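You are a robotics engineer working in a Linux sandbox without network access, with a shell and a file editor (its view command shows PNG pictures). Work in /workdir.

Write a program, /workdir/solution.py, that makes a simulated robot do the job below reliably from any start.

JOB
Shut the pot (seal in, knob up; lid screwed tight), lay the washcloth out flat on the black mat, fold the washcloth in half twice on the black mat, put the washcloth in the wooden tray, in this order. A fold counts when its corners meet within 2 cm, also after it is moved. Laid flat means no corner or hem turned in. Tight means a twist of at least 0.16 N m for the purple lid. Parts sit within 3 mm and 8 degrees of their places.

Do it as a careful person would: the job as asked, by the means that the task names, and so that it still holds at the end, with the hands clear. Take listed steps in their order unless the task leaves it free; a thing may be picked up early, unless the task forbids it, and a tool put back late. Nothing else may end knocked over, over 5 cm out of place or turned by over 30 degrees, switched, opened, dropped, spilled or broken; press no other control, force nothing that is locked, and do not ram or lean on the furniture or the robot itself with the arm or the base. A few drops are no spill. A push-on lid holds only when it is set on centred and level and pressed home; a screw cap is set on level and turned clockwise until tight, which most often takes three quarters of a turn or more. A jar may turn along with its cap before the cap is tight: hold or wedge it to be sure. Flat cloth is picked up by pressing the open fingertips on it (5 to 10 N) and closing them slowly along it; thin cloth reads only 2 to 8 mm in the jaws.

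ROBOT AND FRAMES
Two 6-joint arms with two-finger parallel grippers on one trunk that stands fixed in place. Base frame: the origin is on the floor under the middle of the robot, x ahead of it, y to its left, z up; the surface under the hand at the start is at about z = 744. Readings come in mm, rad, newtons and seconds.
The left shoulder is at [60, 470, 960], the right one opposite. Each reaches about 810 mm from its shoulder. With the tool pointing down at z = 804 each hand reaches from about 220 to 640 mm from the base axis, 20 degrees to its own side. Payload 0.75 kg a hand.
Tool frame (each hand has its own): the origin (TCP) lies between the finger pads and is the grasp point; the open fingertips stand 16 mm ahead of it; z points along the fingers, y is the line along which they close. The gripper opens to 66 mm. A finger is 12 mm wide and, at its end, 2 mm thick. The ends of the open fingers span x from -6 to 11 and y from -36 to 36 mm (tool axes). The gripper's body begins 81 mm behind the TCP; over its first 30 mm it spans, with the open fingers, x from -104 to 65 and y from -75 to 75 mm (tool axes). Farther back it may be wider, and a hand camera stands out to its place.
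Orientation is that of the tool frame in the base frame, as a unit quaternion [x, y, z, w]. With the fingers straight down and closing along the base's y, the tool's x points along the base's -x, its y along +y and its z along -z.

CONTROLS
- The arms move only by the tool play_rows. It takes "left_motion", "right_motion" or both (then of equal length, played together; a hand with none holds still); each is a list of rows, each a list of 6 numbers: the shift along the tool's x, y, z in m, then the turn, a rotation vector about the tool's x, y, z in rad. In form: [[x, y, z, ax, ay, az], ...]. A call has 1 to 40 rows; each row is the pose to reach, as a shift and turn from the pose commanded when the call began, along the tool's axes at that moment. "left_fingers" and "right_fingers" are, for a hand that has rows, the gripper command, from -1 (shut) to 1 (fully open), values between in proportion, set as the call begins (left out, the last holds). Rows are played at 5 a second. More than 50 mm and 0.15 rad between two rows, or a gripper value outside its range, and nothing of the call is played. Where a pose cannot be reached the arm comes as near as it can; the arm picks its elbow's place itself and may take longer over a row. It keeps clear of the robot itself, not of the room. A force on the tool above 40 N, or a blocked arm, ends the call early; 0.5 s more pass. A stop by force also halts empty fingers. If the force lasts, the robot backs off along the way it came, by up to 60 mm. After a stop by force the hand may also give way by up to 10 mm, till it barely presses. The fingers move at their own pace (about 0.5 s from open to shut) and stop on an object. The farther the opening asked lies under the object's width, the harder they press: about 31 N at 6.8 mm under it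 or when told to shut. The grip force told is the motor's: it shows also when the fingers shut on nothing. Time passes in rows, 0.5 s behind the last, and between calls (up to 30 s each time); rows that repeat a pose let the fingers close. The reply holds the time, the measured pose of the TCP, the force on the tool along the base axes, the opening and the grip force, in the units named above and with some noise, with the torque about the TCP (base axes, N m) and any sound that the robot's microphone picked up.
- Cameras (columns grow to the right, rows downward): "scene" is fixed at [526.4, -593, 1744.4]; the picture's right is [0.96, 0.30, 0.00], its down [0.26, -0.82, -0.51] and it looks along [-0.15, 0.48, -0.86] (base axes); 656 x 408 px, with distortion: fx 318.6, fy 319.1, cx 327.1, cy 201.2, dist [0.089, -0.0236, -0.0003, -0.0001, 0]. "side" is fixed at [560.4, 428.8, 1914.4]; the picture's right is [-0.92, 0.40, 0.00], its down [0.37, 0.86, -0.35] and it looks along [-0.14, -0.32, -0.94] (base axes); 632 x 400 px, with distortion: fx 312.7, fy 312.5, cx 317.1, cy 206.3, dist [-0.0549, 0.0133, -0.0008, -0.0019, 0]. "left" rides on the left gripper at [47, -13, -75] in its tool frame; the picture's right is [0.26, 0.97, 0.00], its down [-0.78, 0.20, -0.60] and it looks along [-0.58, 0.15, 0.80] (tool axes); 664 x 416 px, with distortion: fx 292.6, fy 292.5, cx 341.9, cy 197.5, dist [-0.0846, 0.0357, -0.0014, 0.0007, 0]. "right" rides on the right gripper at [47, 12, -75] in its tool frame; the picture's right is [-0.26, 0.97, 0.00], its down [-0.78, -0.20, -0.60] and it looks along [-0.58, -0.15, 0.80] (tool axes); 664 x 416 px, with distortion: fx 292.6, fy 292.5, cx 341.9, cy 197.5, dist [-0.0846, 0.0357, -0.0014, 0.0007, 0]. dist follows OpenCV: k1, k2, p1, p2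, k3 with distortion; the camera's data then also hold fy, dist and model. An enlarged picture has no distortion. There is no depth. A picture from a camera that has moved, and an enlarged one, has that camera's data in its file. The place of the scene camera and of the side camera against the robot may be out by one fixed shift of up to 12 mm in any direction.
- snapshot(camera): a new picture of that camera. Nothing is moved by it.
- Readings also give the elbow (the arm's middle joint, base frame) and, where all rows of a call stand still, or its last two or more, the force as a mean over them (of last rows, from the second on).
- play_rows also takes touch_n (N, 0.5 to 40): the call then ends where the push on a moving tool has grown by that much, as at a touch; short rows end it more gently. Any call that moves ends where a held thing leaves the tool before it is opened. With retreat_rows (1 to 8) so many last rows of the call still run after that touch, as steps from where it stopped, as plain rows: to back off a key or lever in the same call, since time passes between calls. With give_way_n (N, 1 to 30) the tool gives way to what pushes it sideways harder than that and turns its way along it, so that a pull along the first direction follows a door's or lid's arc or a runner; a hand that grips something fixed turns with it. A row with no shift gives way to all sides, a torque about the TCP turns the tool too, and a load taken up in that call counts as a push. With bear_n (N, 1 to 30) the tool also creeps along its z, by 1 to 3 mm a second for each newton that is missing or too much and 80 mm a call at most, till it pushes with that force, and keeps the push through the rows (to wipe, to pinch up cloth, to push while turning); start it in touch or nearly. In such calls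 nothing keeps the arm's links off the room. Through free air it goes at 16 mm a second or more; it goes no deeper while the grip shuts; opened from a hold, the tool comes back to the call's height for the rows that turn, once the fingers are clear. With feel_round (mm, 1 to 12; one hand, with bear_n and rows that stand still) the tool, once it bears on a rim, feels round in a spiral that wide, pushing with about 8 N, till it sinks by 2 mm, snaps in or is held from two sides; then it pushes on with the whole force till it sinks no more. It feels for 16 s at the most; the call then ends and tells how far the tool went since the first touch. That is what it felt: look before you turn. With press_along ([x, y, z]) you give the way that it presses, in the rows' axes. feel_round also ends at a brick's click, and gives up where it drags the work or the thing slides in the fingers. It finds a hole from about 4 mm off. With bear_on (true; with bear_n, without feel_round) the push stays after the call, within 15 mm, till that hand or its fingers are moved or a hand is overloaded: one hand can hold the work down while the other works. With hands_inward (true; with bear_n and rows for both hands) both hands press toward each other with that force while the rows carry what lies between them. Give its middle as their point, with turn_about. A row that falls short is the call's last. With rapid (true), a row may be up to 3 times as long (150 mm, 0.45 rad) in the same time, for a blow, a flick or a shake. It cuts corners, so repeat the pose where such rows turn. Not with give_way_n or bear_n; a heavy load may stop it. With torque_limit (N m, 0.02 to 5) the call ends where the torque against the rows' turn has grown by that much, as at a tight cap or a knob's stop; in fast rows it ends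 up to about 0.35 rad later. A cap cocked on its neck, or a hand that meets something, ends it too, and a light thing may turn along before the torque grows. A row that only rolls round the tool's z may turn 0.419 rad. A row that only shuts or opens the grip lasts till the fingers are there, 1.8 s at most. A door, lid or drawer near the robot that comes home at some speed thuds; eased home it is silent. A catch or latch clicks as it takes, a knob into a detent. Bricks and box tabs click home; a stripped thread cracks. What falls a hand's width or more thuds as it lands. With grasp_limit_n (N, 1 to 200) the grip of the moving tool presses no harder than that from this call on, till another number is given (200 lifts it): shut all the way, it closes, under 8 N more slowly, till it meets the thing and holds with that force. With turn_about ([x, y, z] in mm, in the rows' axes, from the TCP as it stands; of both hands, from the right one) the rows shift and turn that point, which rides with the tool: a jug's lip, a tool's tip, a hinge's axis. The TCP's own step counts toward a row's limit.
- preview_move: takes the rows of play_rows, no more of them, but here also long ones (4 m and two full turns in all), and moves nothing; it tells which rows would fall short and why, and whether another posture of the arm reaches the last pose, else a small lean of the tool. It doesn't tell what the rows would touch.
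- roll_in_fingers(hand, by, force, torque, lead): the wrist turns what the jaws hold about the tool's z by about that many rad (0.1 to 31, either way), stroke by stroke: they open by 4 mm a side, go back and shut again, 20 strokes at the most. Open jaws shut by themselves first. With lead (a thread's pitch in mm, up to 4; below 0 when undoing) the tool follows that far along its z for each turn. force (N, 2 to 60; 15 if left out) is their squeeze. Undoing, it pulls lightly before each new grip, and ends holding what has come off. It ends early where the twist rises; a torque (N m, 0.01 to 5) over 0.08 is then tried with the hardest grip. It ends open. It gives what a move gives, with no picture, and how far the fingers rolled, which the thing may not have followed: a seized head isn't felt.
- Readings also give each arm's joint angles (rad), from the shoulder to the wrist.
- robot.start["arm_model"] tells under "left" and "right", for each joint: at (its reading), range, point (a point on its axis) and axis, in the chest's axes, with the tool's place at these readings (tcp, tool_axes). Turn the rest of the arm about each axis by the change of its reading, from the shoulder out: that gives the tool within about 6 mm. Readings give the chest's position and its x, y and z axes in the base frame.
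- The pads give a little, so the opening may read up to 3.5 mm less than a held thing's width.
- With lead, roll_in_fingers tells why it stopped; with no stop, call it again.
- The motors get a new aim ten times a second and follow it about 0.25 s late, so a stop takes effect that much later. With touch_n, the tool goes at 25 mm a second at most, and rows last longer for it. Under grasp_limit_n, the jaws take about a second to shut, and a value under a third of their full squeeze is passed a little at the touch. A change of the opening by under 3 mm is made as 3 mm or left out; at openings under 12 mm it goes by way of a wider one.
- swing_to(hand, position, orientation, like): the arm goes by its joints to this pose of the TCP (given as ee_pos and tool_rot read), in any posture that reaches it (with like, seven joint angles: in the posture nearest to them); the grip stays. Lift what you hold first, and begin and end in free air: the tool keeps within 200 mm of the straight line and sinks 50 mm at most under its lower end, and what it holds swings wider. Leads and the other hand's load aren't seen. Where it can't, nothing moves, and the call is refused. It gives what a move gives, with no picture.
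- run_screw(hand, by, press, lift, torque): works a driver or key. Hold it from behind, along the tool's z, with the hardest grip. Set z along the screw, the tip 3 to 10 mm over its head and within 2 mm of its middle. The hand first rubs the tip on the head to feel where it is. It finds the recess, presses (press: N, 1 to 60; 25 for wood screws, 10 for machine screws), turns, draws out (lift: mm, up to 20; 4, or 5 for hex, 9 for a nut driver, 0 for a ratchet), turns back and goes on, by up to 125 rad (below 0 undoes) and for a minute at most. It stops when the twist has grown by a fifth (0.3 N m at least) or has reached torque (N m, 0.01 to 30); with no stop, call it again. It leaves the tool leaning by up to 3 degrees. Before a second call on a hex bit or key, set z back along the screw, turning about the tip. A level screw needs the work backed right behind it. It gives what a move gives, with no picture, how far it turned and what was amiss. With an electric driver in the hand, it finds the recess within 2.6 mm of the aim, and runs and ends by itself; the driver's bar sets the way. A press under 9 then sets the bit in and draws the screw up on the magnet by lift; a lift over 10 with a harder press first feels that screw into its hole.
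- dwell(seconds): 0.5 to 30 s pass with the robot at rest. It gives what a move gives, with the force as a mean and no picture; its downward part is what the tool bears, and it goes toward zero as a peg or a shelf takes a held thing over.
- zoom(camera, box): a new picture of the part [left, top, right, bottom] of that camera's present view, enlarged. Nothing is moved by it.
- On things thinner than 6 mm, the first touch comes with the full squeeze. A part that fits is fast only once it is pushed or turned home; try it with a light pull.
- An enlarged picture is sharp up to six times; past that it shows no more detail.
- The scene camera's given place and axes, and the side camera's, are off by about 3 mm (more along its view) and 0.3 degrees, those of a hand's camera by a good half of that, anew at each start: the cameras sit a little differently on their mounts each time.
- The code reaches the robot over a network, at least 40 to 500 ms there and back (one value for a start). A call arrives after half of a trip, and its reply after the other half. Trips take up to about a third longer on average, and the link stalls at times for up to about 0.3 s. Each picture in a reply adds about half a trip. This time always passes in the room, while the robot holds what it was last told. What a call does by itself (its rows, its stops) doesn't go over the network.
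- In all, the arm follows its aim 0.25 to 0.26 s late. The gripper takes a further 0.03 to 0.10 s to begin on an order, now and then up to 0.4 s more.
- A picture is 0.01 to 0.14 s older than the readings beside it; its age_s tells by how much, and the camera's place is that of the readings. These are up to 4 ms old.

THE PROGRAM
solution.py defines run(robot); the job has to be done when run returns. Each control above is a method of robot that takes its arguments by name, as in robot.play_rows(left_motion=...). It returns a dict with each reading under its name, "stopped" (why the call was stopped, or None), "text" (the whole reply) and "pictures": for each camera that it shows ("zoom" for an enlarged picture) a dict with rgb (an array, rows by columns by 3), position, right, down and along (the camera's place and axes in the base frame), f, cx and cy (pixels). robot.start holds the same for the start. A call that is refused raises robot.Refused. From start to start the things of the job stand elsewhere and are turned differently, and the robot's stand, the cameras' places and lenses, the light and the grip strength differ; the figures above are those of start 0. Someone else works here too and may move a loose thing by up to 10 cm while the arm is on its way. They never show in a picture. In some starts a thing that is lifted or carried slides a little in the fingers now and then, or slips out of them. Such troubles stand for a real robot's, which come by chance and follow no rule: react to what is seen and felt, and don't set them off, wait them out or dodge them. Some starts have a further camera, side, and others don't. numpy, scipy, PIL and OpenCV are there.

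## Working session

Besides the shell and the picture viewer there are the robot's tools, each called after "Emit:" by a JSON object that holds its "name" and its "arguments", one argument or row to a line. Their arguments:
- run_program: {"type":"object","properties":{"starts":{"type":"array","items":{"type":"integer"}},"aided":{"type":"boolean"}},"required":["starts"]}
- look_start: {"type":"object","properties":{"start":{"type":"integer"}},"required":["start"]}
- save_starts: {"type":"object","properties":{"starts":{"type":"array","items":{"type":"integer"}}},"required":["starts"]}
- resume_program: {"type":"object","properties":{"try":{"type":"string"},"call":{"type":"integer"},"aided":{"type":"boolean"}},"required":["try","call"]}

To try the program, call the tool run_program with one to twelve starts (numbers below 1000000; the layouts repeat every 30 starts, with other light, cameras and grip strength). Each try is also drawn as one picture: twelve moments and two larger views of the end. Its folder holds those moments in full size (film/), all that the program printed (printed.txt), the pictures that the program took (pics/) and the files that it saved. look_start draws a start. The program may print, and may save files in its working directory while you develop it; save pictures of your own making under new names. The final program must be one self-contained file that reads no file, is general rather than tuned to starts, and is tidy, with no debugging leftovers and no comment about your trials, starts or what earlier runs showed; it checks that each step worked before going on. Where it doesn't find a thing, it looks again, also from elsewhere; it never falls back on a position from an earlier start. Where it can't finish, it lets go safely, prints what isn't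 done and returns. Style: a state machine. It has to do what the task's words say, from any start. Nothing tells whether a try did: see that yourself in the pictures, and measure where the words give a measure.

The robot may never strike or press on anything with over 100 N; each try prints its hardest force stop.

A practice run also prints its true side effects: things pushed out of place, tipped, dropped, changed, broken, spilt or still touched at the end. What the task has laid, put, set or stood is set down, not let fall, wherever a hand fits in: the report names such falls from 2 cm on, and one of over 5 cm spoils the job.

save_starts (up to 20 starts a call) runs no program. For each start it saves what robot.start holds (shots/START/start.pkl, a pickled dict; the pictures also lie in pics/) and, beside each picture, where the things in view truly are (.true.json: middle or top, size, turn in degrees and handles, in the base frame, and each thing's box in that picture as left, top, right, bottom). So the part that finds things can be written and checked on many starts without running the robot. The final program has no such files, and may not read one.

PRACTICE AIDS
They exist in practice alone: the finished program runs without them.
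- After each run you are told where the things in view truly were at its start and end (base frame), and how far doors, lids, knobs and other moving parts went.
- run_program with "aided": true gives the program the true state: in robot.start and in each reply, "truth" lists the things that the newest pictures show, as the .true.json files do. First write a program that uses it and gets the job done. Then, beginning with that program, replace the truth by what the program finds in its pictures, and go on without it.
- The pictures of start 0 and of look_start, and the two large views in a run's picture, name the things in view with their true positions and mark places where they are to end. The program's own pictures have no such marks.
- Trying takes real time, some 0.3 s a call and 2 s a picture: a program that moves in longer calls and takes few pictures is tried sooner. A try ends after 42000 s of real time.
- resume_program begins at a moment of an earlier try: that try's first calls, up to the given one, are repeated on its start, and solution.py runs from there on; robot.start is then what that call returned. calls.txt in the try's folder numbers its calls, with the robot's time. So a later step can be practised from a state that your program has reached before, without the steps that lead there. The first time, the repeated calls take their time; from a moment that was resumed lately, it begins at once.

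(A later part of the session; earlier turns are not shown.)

View /workdir/viz/a.png

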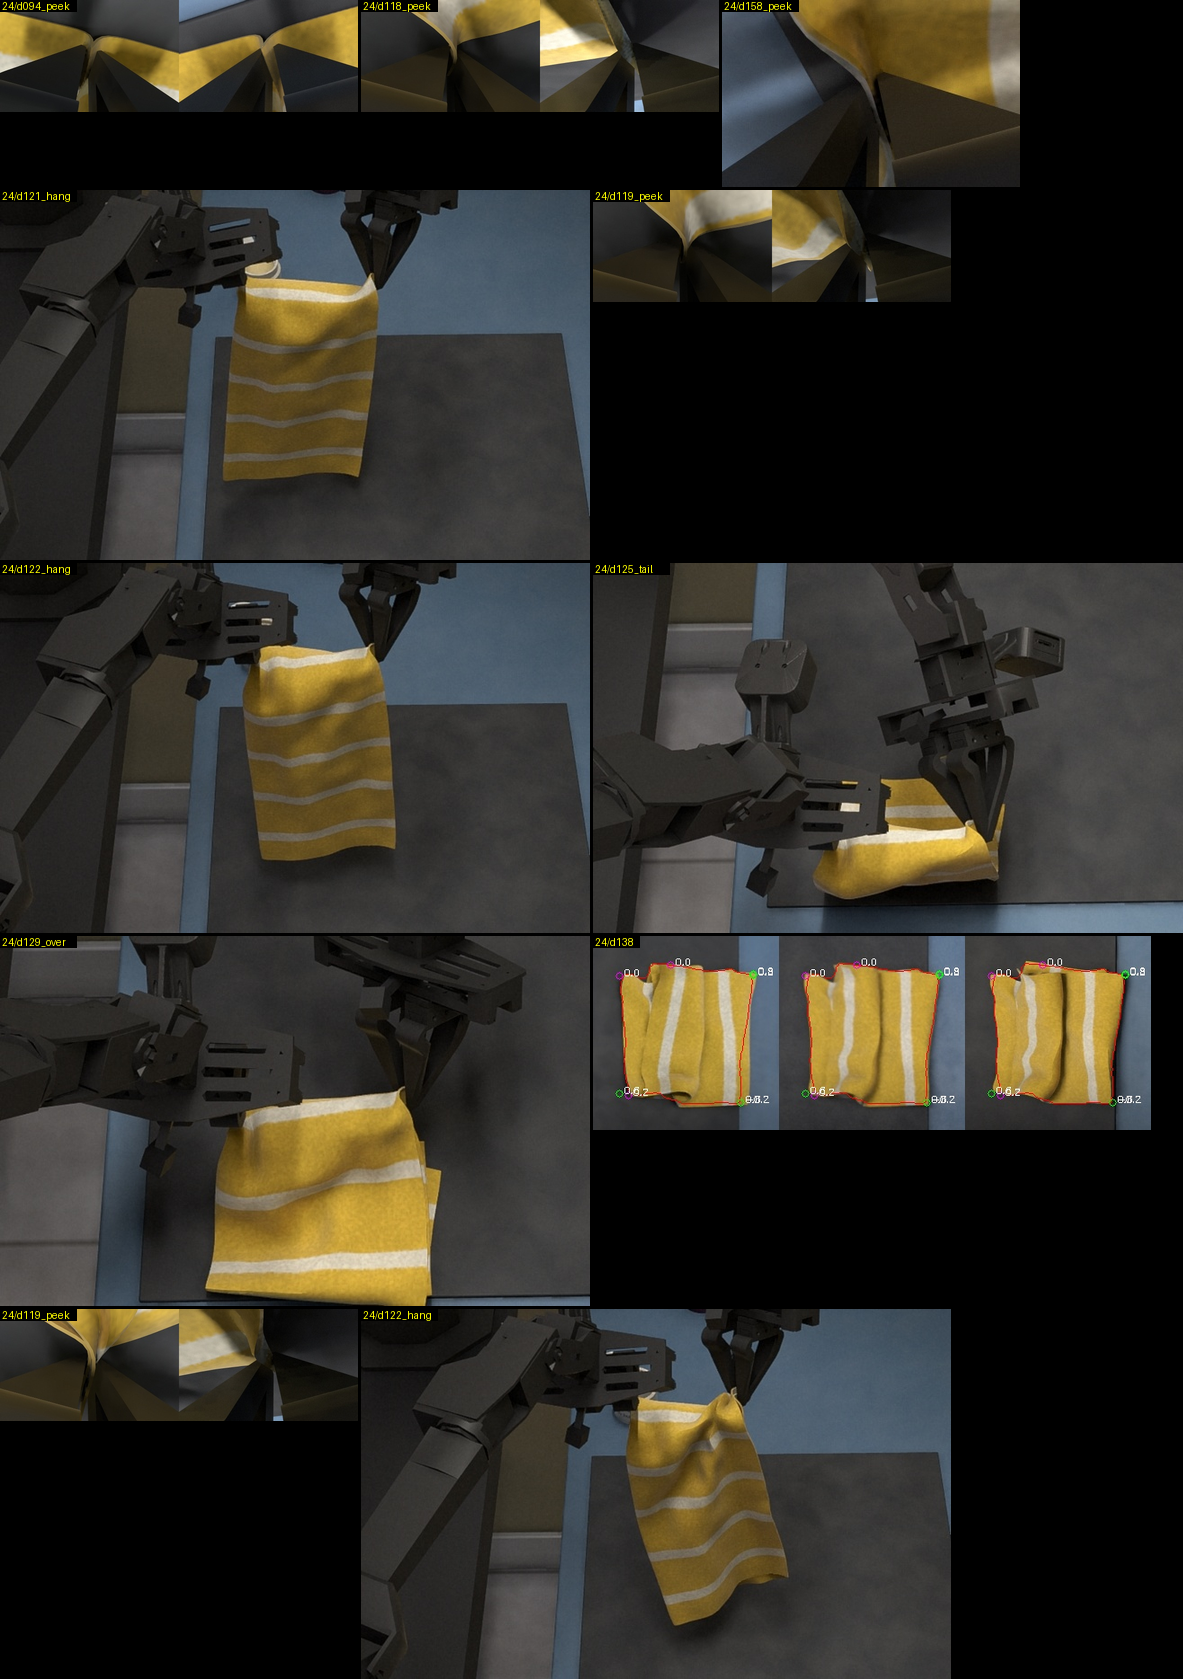

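```bash
cd /workdir && wc -l src/*.py && cat mk build
```

```text
   111 src/10_geometry.py
   201 src/20_picture.py
   323 src/30_arm.py
    79 src/40_survey.py
    89 src/50_rounds.py
   220 src/55_pot.py
   242 src/60_clothview.py
    33 src/62_tray.py
   268 src/70_hand.py
   350 src/75_cloth.py
   156 src/90_main.py
   139 src/dev.py
  2211 total
#!/bin/bash
# dev build: mk 'key=value, ...' [extra files]
cd /workdir; P="$1"; shift
(cat src/10_geometry.py src/dev.py src/[2-9]*.py "$@"; echo "PARAMS.update(dict($P))  # DEV") > solution.py; python3 -m py_compile solution.py
#!/bin/bash
# final build
cd /workdir; cat src/[1-9]*.py | grep -v '# DEV$' > solution.py; python3 -m py_compile solution.py; wc -l solution.py
```

```bash
cd /workdir && cat src/75_cloth.py
```

```text
class ClothWork:
    """Spreads, folds and stows the cloth."""

    LEFTWARDS = np.pi / 2
    NEARER, RIGHTWARDS = np.array([-1.0, 0.0]), np.array([0.0, -1.0])

    def __init__(self, rig, mat, pot):
        self.rig, self.mat, self.pot = rig, mat, pot
        self.hands = Hands(rig)
        self.left, self.right = self.hands.both
        self.lead, self.helper = self.hands.both
        self.view = self.sheet = self.hem = self.tail = self.tail_place = self.tray = None
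        self.hanging, self.misses = 0.0, 0
        self.tried = []

    def see(self, cameras, centre, half, z=CLOTH_Z):
        """The cloth round centre, as these cameras show it from where they are."""
        plan = Plan(centre, half, 1.0 if np.max(half) < 160 else 1.5)
        box = at_height(plan.xy[::10, ::10].reshape(-1, 2), z)
        view = ClothView(plan, [self.rig.look_at(camera, box) for camera in cameras], z)
        log_cloth(self.rig)  # DEV
        return view

    def watch(self, hands, centre, half, z=CLOTH_Z):
        """The cloth round centre, seen from above by these hands and by the scene camera."""
        arms = [hand.arm for hand in hands]
        self.rig.move({arm: [lifted(arm, 860), halfway(arm, lifted(arm, 860), watch_pose(arm, centre)),
                             watch_pose(arm, centre)] for arm in arms},
                      speed=200, rest=2, openings={arm: FULL_OPENING for arm in arms})
        view = self.see([arm.name for arm in arms] + ["scene"], centre, half, z)
        if not view.found:
            raise Trouble("the cloth is not where it was")
        return view

    def locate(self):
        """Where the cloth lies, roughly."""
        park(self.rig)
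        scene = self.rig.look("scene")
        self.mat = find_mat(scene) or self.mat
        plan = Plan(self.mat.place([30, 0]), [280, 620], 3)
        view = ClothView(plan, [scene])
        for arm, side in ((self.rig.left, 380), (self.rig.right, -380), (self.rig.left, 0)):
            if not view.found:
                self.rig.move({arm: watch_pose(arm, self.mat.place([0, side]))}, speed=200, rest=2)
                view = ClothView(plan, [self.rig.look(arm.name)])
        if not view.found:
            raise Trouble("the cloth was not found")
        return view.middle

    def look(self, centre=None, half=260):
        centre = self.locate() if centre is None else centre
        hands = [hand for hand in self.hands.both if hand.arm.side * centre[1] > -200]
        self.view = self.watch(hands, centre, half)
        self.sheet = Sheet(self.view)

    def floor(self, spot):
        """The height of what the cloth lies on at this spot, over the mat's."""
        if self.tray is not None and (np.abs(self.tray.local(spot.place)) < TRAY_HALF).all():
            return TRAY_FLOOR_Z - MAT_Z
        on_mat = any(self.mat.holds(spot.place + depth * spot.inward, -3) for depth in (-8, Hand.SCOOP_DEPTH))
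        return 0.0 if on_mat else TABLE_Z - MAT_Z

    def look_closely(self, spots, plan, z=CLOTH_Z):
        """Brings each hand over its spot, as plan(hand, spot) tells; returns the spots as they show from there."""
        self.hands.hover({hand: plan(hand, spot) for hand, spot in spots.items()})
        seen = {}
        for hand, spot in spots.items():
            view = self.see([hand.arm.name], spot.place + 20 * spot.inward, 80, z)
            seen[hand] = spot.seen_in(view) if view.found else None
            if seen[hand] is None:
                raise Trouble("from close by the cloth does not look as it did")
            log("  close look", hand.arm.name, spot.place, seen[hand].place - spot.place, "err", corner_error(self.rig, seen[hand].place))  # DEV
        return seen

    def take(self, spots, plan, z=CLOTH_Z):
        """Pinches each hand's spot as plan(hand, spot) tells, after a close look; returns the spots as seen then."""
        spots, empty = dict(spots), list(spots)
        for self.misses in range(3):
            spots.update(self.look_closely({hand: spots[hand] for hand in empty}, plan, z))
            self.hands.pinch({hand: plan(hand, spots[hand]) for hand in empty})
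            empty = [hand for hand in empty if not hand.holds]
            if not empty:
                self.misses = 0
                return spots
            self.hands.release(empty)
        self.misses = 0
        raise Trouble("the fingers closed on nothing")

    def take_tip(self, hand, corner, way):
        """Scoops a corner by as little as will hold, since a deep scoop may double its tip over."""
        def plan(hand, corner):
            return hand.plan_scoop(corner.tip, self.floor(corner), (way,), Hand.FULL_DEPTH if self.misses else Hand.TIP_DEPTH)

        return self.take({hand: corner}, plan)[hand]

    def edges(self):
        """Places to pick the cloth up by. Best is a hem beside a corner: it then hangs with one corner lowest."""
        view, choices = self.view, []
        for corner in view.true_corners:
            for way, run in zip((1, -1), corner.hems):
                if run >= 54:
                    distance = min(run - 12, 78)
                    choices.append((400 + 50 * corner.score + distance, Edge(corner.view, corner.index + way * distance // 2)))
        for index in range(0, len(view.outline), 8):
            beside = view.along(index, np.arange(-24, 25, 4))
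            if view.clear[index] and all(length(corner.place - beside[6]) > 50 for corner in view.corners):
                choices.append((length(beside[6] - view.middle) - 12 * fit_line(beside)[2], Edge(view, index)))
        return [edge for _, edge in sorted(choices, key=lambda choice: -choice[0])
                if length(edge.place - self.pot[:2]) > 75 and all(length(edge.place - p) > 25 for p in self.tried[-3:])]

    def pick_up(self):
        """Takes the cloth by an edge, with the hand that leans least for it, and lifts it clear."""
        def plan(hand, edge):
            return hand.plan_scoop(edge, self.floor(edge), depth=Hand.FULL_DEPTH)

        for edge in self.edges():
            pinches = {hand: plan(hand, edge) for hand in self.hands.both}
            leans = {hand: length(pinch.stance[4:]) for hand, pinch in pinches.items() if pinch is not None}
            if leans:
                break
        else:
            raise Trouble("the cloth is out of reach")
        self.tried.append(edge.place)
        self.lead, self.helper = self.hands.both[::1 if min(leans, key=leans.get) is self.left else -1]
        park(self.rig, [self.helper.arm])
        self.take({self.lead: edge}, plan)
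        self.hands.carry([self.hands.raised([self.lead], 60),
                          {self.lead: stance(self.view.middle, 400, self.lead.stance[3])}], 180)

    def trail(self):
        """Lets the cloth hang and drags it over the mat, so that its lowest corner trails flat before the other hand.

        Returns whether it hung long enough to be stretched between that corner and the hand."""
        hand, eye, side = self.lead, self.helper.arm, self.lead.arm.side
        x, y = self.mat.centre
        place = np.array([x - 110, y / 2 + side * 60])
        self.hands.carry([{hand: stance(place, 450, hand.arm.azimuth(place))}], 180)
        self.rig.move({eye: aim_pose(eye, eye.shoulder + [230, side * 40, -10], hand.place - 260 * UP)}, speed=200, rest=2)
        self.hanging = hanging = hanging_length(self.rig.look(eye.name), hand.place)
        log("HANG", hand.arm.name, self.hanging, hang_truth(self.rig, hand.place))  # DEV
        if hanging < 120:
            raise Trouble("the cloth does not hang from the hand")
        park(self.rig, [eye])
        self.tail_place = np.array([np.clip(x - 140, 350, 420), np.clip(-side * 60, y - 110, y + 110)])
        way = heading(side * np.arcsin(min((170 + side * (y - self.tail_place[1])) / 360, 0.7)))

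        def dragged(distance, z):
            return {hand: stance(self.tail_place + distance * way, z, hand.stance[3])}

        self.hands.carry([dragged(-130, hanging + 30)], 180, rest=3)
        self.hands.carry([dragged(10, hanging - 45), dragged(hanging - 50, 90), dragged(hanging - 10, 20)])
        return hanging > 285

    def stretch(self):
        """Takes the trailing corner too and drags the cloth sideways on, so that a neighbouring corner trails."""
        head, hands = self.lead.place[:2], self.hands
        view = self.watch([self.helper], 0.8 * self.tail_place + 0.2 * head, 190)
        ends = [corner for corner in view.true_corners + view.corners
                if length(corner.place - head) > np.linalg.norm(view.outline - head, axis=1).max() - 20]
        if not ends:
            raise Trouble("no corner trails")
        self.tail = self.take_tip(self.helper, ends[0], self.lead.arm.side)
        span = self.left.stance[:2] - self.right.stance[:2]
        width, turned = max(length(span), self.hanging - 20), self.LEFTWARDS - bearing(span)
        yaws = {self.lead: self.lead.stance[3] + turned, self.helper: self.helper.stance[3]}
        x, y = np.clip(self.mat.centre[0] - 220, 265, 330), self.mat.centre[1] - 5

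        def dragged(distance, z):
            return {hand: stance([x + distance, y + hand.arm.side * width / 2], z, yaw) for hand, yaw in yaws.items()}

        hands.carry([hands.raised(yaws, 180), dragged(0, 280)], rest=4)
        hands.carry([dragged(120, 185), dragged(300, 70), dragged(340, 20)])
        hands.release([self.lead])

    def take_neighbour(self):
        """Takes the corner that now trails; the stripes tell which hem joins it to the one that is held."""
        held, side = self.helper.place[:2], self.lead.arm.side
        view = self.watch([self.lead], held + [-170, side * 150], 200)
        corners = [corner for corner in view.true_corners + view.corners
                   if 190 < length(corner.place - held) < 310 and (corner.legs @ unit(held - corner.place)).max() > 0.75]
        if not corners:
            raise Trouble("no second corner trails")
        corner = min(corners, key=lambda corner: corner.place[0] - 60 * corner.score)
        corner = self.take_tip(self.lead, corner, -side)
        leg = corner.leg_along(held - corner.place)
        tail_leg = self.tail.striped if leg == corner.striped else 1 - self.tail.striped
        self.hem = Hem({self.lead: corner, self.helper: self.tail},
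                       {self.lead: corner.legs[leg], self.helper: self.tail.legs[tail_leg]})

    def take_hem(self):
        """Takes a hem of a cloth that lies nearly open, beside its best two corners; False if none is within reach."""
        def way(hand, corner):
            return corner.leg_along(hand.arm.side * (b.place - a.place))

        def plan(hand, corner):
            spot = corner.beside(way(hand, corner))
            turn_of_hand = -np.sign(across(hand.arm.side * (b.place - a.place)) @ corner.inward)
            return hand.plan_scoop(spot, self.floor(spot), (turn_of_hand,), Hand.SCOOP_DEPTH + 3 * self.misses)

        def cost(pair):
            a, b = pair
            return nearness * (a.place[0] + b.place[0]) + 0.02 * (b.place[1] - a.place[1]) + sum(c.score < 0.45 for c in pair) * 3

        whole = self.sheet.measures(CLOTH_SIDE, CLOTH_SIDE, 13, 12, 25)
        nearness = 0.02 if whole and max(self.sheet.far_left.gap, self.sheet.far_right.gap) < 8 else -0.02
        corners = self.sheet.corners if self.sheet.measures(CLOTH_SIDE, CLOTH_SIDE, 25, 20, 25) else self.view.true_corners
        pairs = [(a, b) for a in corners for b in corners
                 if 235 < length(a.place - b.place) < CLOTH_SIDE + 20 and a.place[1] > b.place[1] - 20]
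        for a, b in sorted(pairs, key=cost):
            if plan(self.left, a) is not None and plan(self.right, b) is not None:
                taken = self.take({self.left: a, self.right: b}, plan)
                self.hem = Hem(taken, {hand: corner.legs[way(hand, corner)] for hand, corner in taken.items()})
                return True
        return False

    @property
    def flat_place(self):
        """Where the middle of the open cloth is to lie: on the mat, and within both hands' reach."""
        return np.maximum(self.mat.centre - 45, [470, 0])

    def lay(self):
        """Lets the cloth hang by its hem and draws it flat over the mat, towards the robot."""
        hem, (x, y) = self.hem, self.flat_place
        near = x - CLOTH_SIDE / 2 + Hand.SCOOP_DEPTH
        far = min(near + 370, 735)

        def at(x, z, flips=Hem.HANGING):
            return hem.stances(np.array([x, y]), z, self.LEFTWARDS, flips)

        self.hands.carry([self.hands.raised(self.hands.both, 120), at(x, 310), at(far, 320)], rest=5)
        show_hands(self.rig, "hem", 200)  # DEV
        self.hands.carry([at(far - 10, 280), at(far - 80, 235), at(near + 50, 55, hem.trailing()),
                          at(near, 8, hem.trailing())], 130)
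        self.hands.lay_corners(self.NEARER)
        self.look(self.flat_place, 210)

    @property
    def lies_flat(self):
        """Whether the cloth lies open on the mat, square to the robot, with no corner or hem turned in."""
        return (self.sheet.measures(CLOTH_SIDE, CLOTH_SIDE, 13, 12, 8) and abs(self.sheet.turn) < 0.3
                and self.lies_on_mat and length(self.sheet.middle - self.flat_place) < 75)

    @property
    def lies_on_mat(self):
        return all(self.mat.holds(place, -3) for place in self.sheet.places)

    @property
    def lies_halved(self):
        return self.sheet.measures(CLOTH_SIDE / 2, CLOTH_SIDE, 12, 10, 12) and abs(self.sheet.turn) < 0.3

    @property
    def lies_quartered(self):
        return self.sheet.measures(CLOTH_SIDE / 2, CLOTH_SIDE / 2, 18, 14, 14)

    def lay_fold(self, end, way):
        """Lifts the ridge that both hands hold, so that the halves hang together, and draws them along way to end."""
        hands, run = self.hands, 195
        span = self.left.stance[:2] - self.right.stance[:2]
        turned = wrap(bearing(way) - np.pi / 2 - bearing(span), np.pi)
        axis, first = heading(bearing(span) + turned), {hand: hand.stance for hand in hands.both}

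        def at(back, z):
            return {hand: stance(end - back * way + hand.arm.side * length(span) / 2 * axis, z, start[3] + turned, start[4:])
                    for hand, start in first.items()}

        hands.carry([hands.raised(first, 60), hands.raised(first, 175), at(run, 175)], 120, rest=4)
        show_hands(self.rig, "hang", 130); rel(self.rig, "hang")  # DEV
        hands.carry([at(run - 10, 135), at(run - 60, 98), at(45, 42), at(0, 14)], 100, rest=2)
        hands.release(hands.both)

    def fold_once(self):
        """Pinches up the middle of both side hems and lays the fold towards the robot."""
        sheet = self.sheet
        rel(self.rig, "flat")  # DEV
        spots = {self.left: Spot.between(sheet.far_left, sheet.near_left),
                 self.right: Spot.between(sheet.near_right, sheet.far_right)}
        self.take({hand: Spot(spot.place + F['bias'] * self.NEARER, spot.inward) for hand, spot in spots.items()},
                  lambda hand, spot: hand.plan_ridge(spot, 12, 1.5, 1))
        end = np.array([max(self.mat.centre[0] - 185, 330), self.mat.centre[1] - 55])
        self.lay_fold(end, self.NEARER)
        self.look(end - 60 * self.NEARER, [140, 210])
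        rel(self.rig, "fold1"); shots(self.rig, "fold1", self.sheet.places)  # DEV
        if not (self.lies_halved and self.lies_on_mat):
            raise Trouble("the first fold is not neat")

    def fold_twice(self):
        """Pinches up the middle of both long sides and lays the fold towards the tray.

        At the open side the fingers get only the layer that they touch, so the top one is drawn back to bare a strip
        of the lower one. The hands lean apart, to have room so close together."""
        sheet, hands, left, right = self.sheet, self.hands, self.left, self.right
        edge, spine = Spot.between(sheet.far_right, sheet.far_left), Spot.between(sheet.near_left, sheet.near_right)
        hands.pull_back(left, left.plan_ridge(edge, 60, 3, -1, 0.15), F['pull'])
        rel(self.rig, "pulled")  # DEV
        self.take({left: edge}, lambda hand, spot: hand.plan_ridge(spot, F['ld'], 2, -1, 0.15), CLOTH_Z + 1)
        rel(self.rig, "L pinched")  # DEV
        hands.carry([{left: stance(left.stance, 8, left.stance[3], (-0.2, -0.5))}], 80)
        self.take({right: spine}, Hand.plan_spine, CLOTH_Z + 4)
        rel(self.rig, "R pinched")  # DEV
        hands.carry([{left: stance(left.stance, 40, left.stance[3], (0.1, -0.5)),
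                      right: stance(right.stance, 40, right.stance[3], right.stance[4:] + [0.0, 0.4])}], 80)
        end = np.array([sheet.middle[0], -25.0])
        self.lay_fold(end, self.RIGHTWARDS)
        self.look(end - 60 * self.RIGHTWARDS, 150)
        rel(self.rig, "fold2"); shots(self.rig, "fold2", self.sheet.places)  # DEV
        if not (self.lies_quartered and self.lies_on_mat):
            raise Trouble("the second fold is not neat")

    def find_tray(self):
        pictures = [self.rig.look("scene")]
        if self.right.pinch is None:
            arm = self.rig.right
            self.rig.move({arm: watch_pose(arm, self.mat.place([20, -380]))}, speed=200, rest=2)
            pictures.append(self.rig.look(arm.name))
        return find_tray(pictures, self.mat)

    def stow(self):
        """Takes the second fold by its middle and draws the cloth, low, over the rim and into the tray."""
        hand, hands, sheet = self.right, self.hands, self.sheet
        park(self.rig, [self.rig.left])
        self.tray = self.find_tray()
        if self.tray is None:
            raise Trouble("the tray was not found")
        self.take({hand: Spot.between(sheet.near_right, sheet.far_right)},
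                  lambda hand, spot: hand.plan_scoop(spot, 0.0, (-1,), F['cd'], F['cl']), CLOTH_Z + 5)
        rel(self.rig, "clamped")  # DEV
        first = hand.stance

        def at(distance, z):
            return {hand: stance(self.tray.place([along, -distance]), z, self.tray.yaw)}

        hands.carry([{hand: first + [0, -5, 15, 0, 0, 0]}, {hand: first + [0, -40, 41, 0, 0, 0]}], 80)
        tray = self.find_tray()
        if tray is not None and length(tray.centre - self.tray.centre) > 20:
            self.tray = tray
        along = np.clip(self.tray.local(first[:2])[0], -55, 55)
        hands.carry([at(-200, 50), at(-50, 50), at(30, 40), at(62, 16)], 90, rest=2)
        hands.release([hand])

    def check_stowed(self):
        self.view = self.watch([self.right], self.tray.centre, 190, TRAY_FLOOR_Z + 4)
        self.sheet = Sheet(self.view)
        self.tray = self.find_tray() or self.tray
        if not (np.abs(self.tray.local(self.sheet.places)) < TRAY_HALF + 8).all():
            raise Trouble("the cloth does not lie within the tray")
        rel(self.rig, "stowed"); shots(self.rig, "stowed", self.sheet.places)  # DEV
        if not self.lies_quartered:
            raise Trouble("the folds have come apart")
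```

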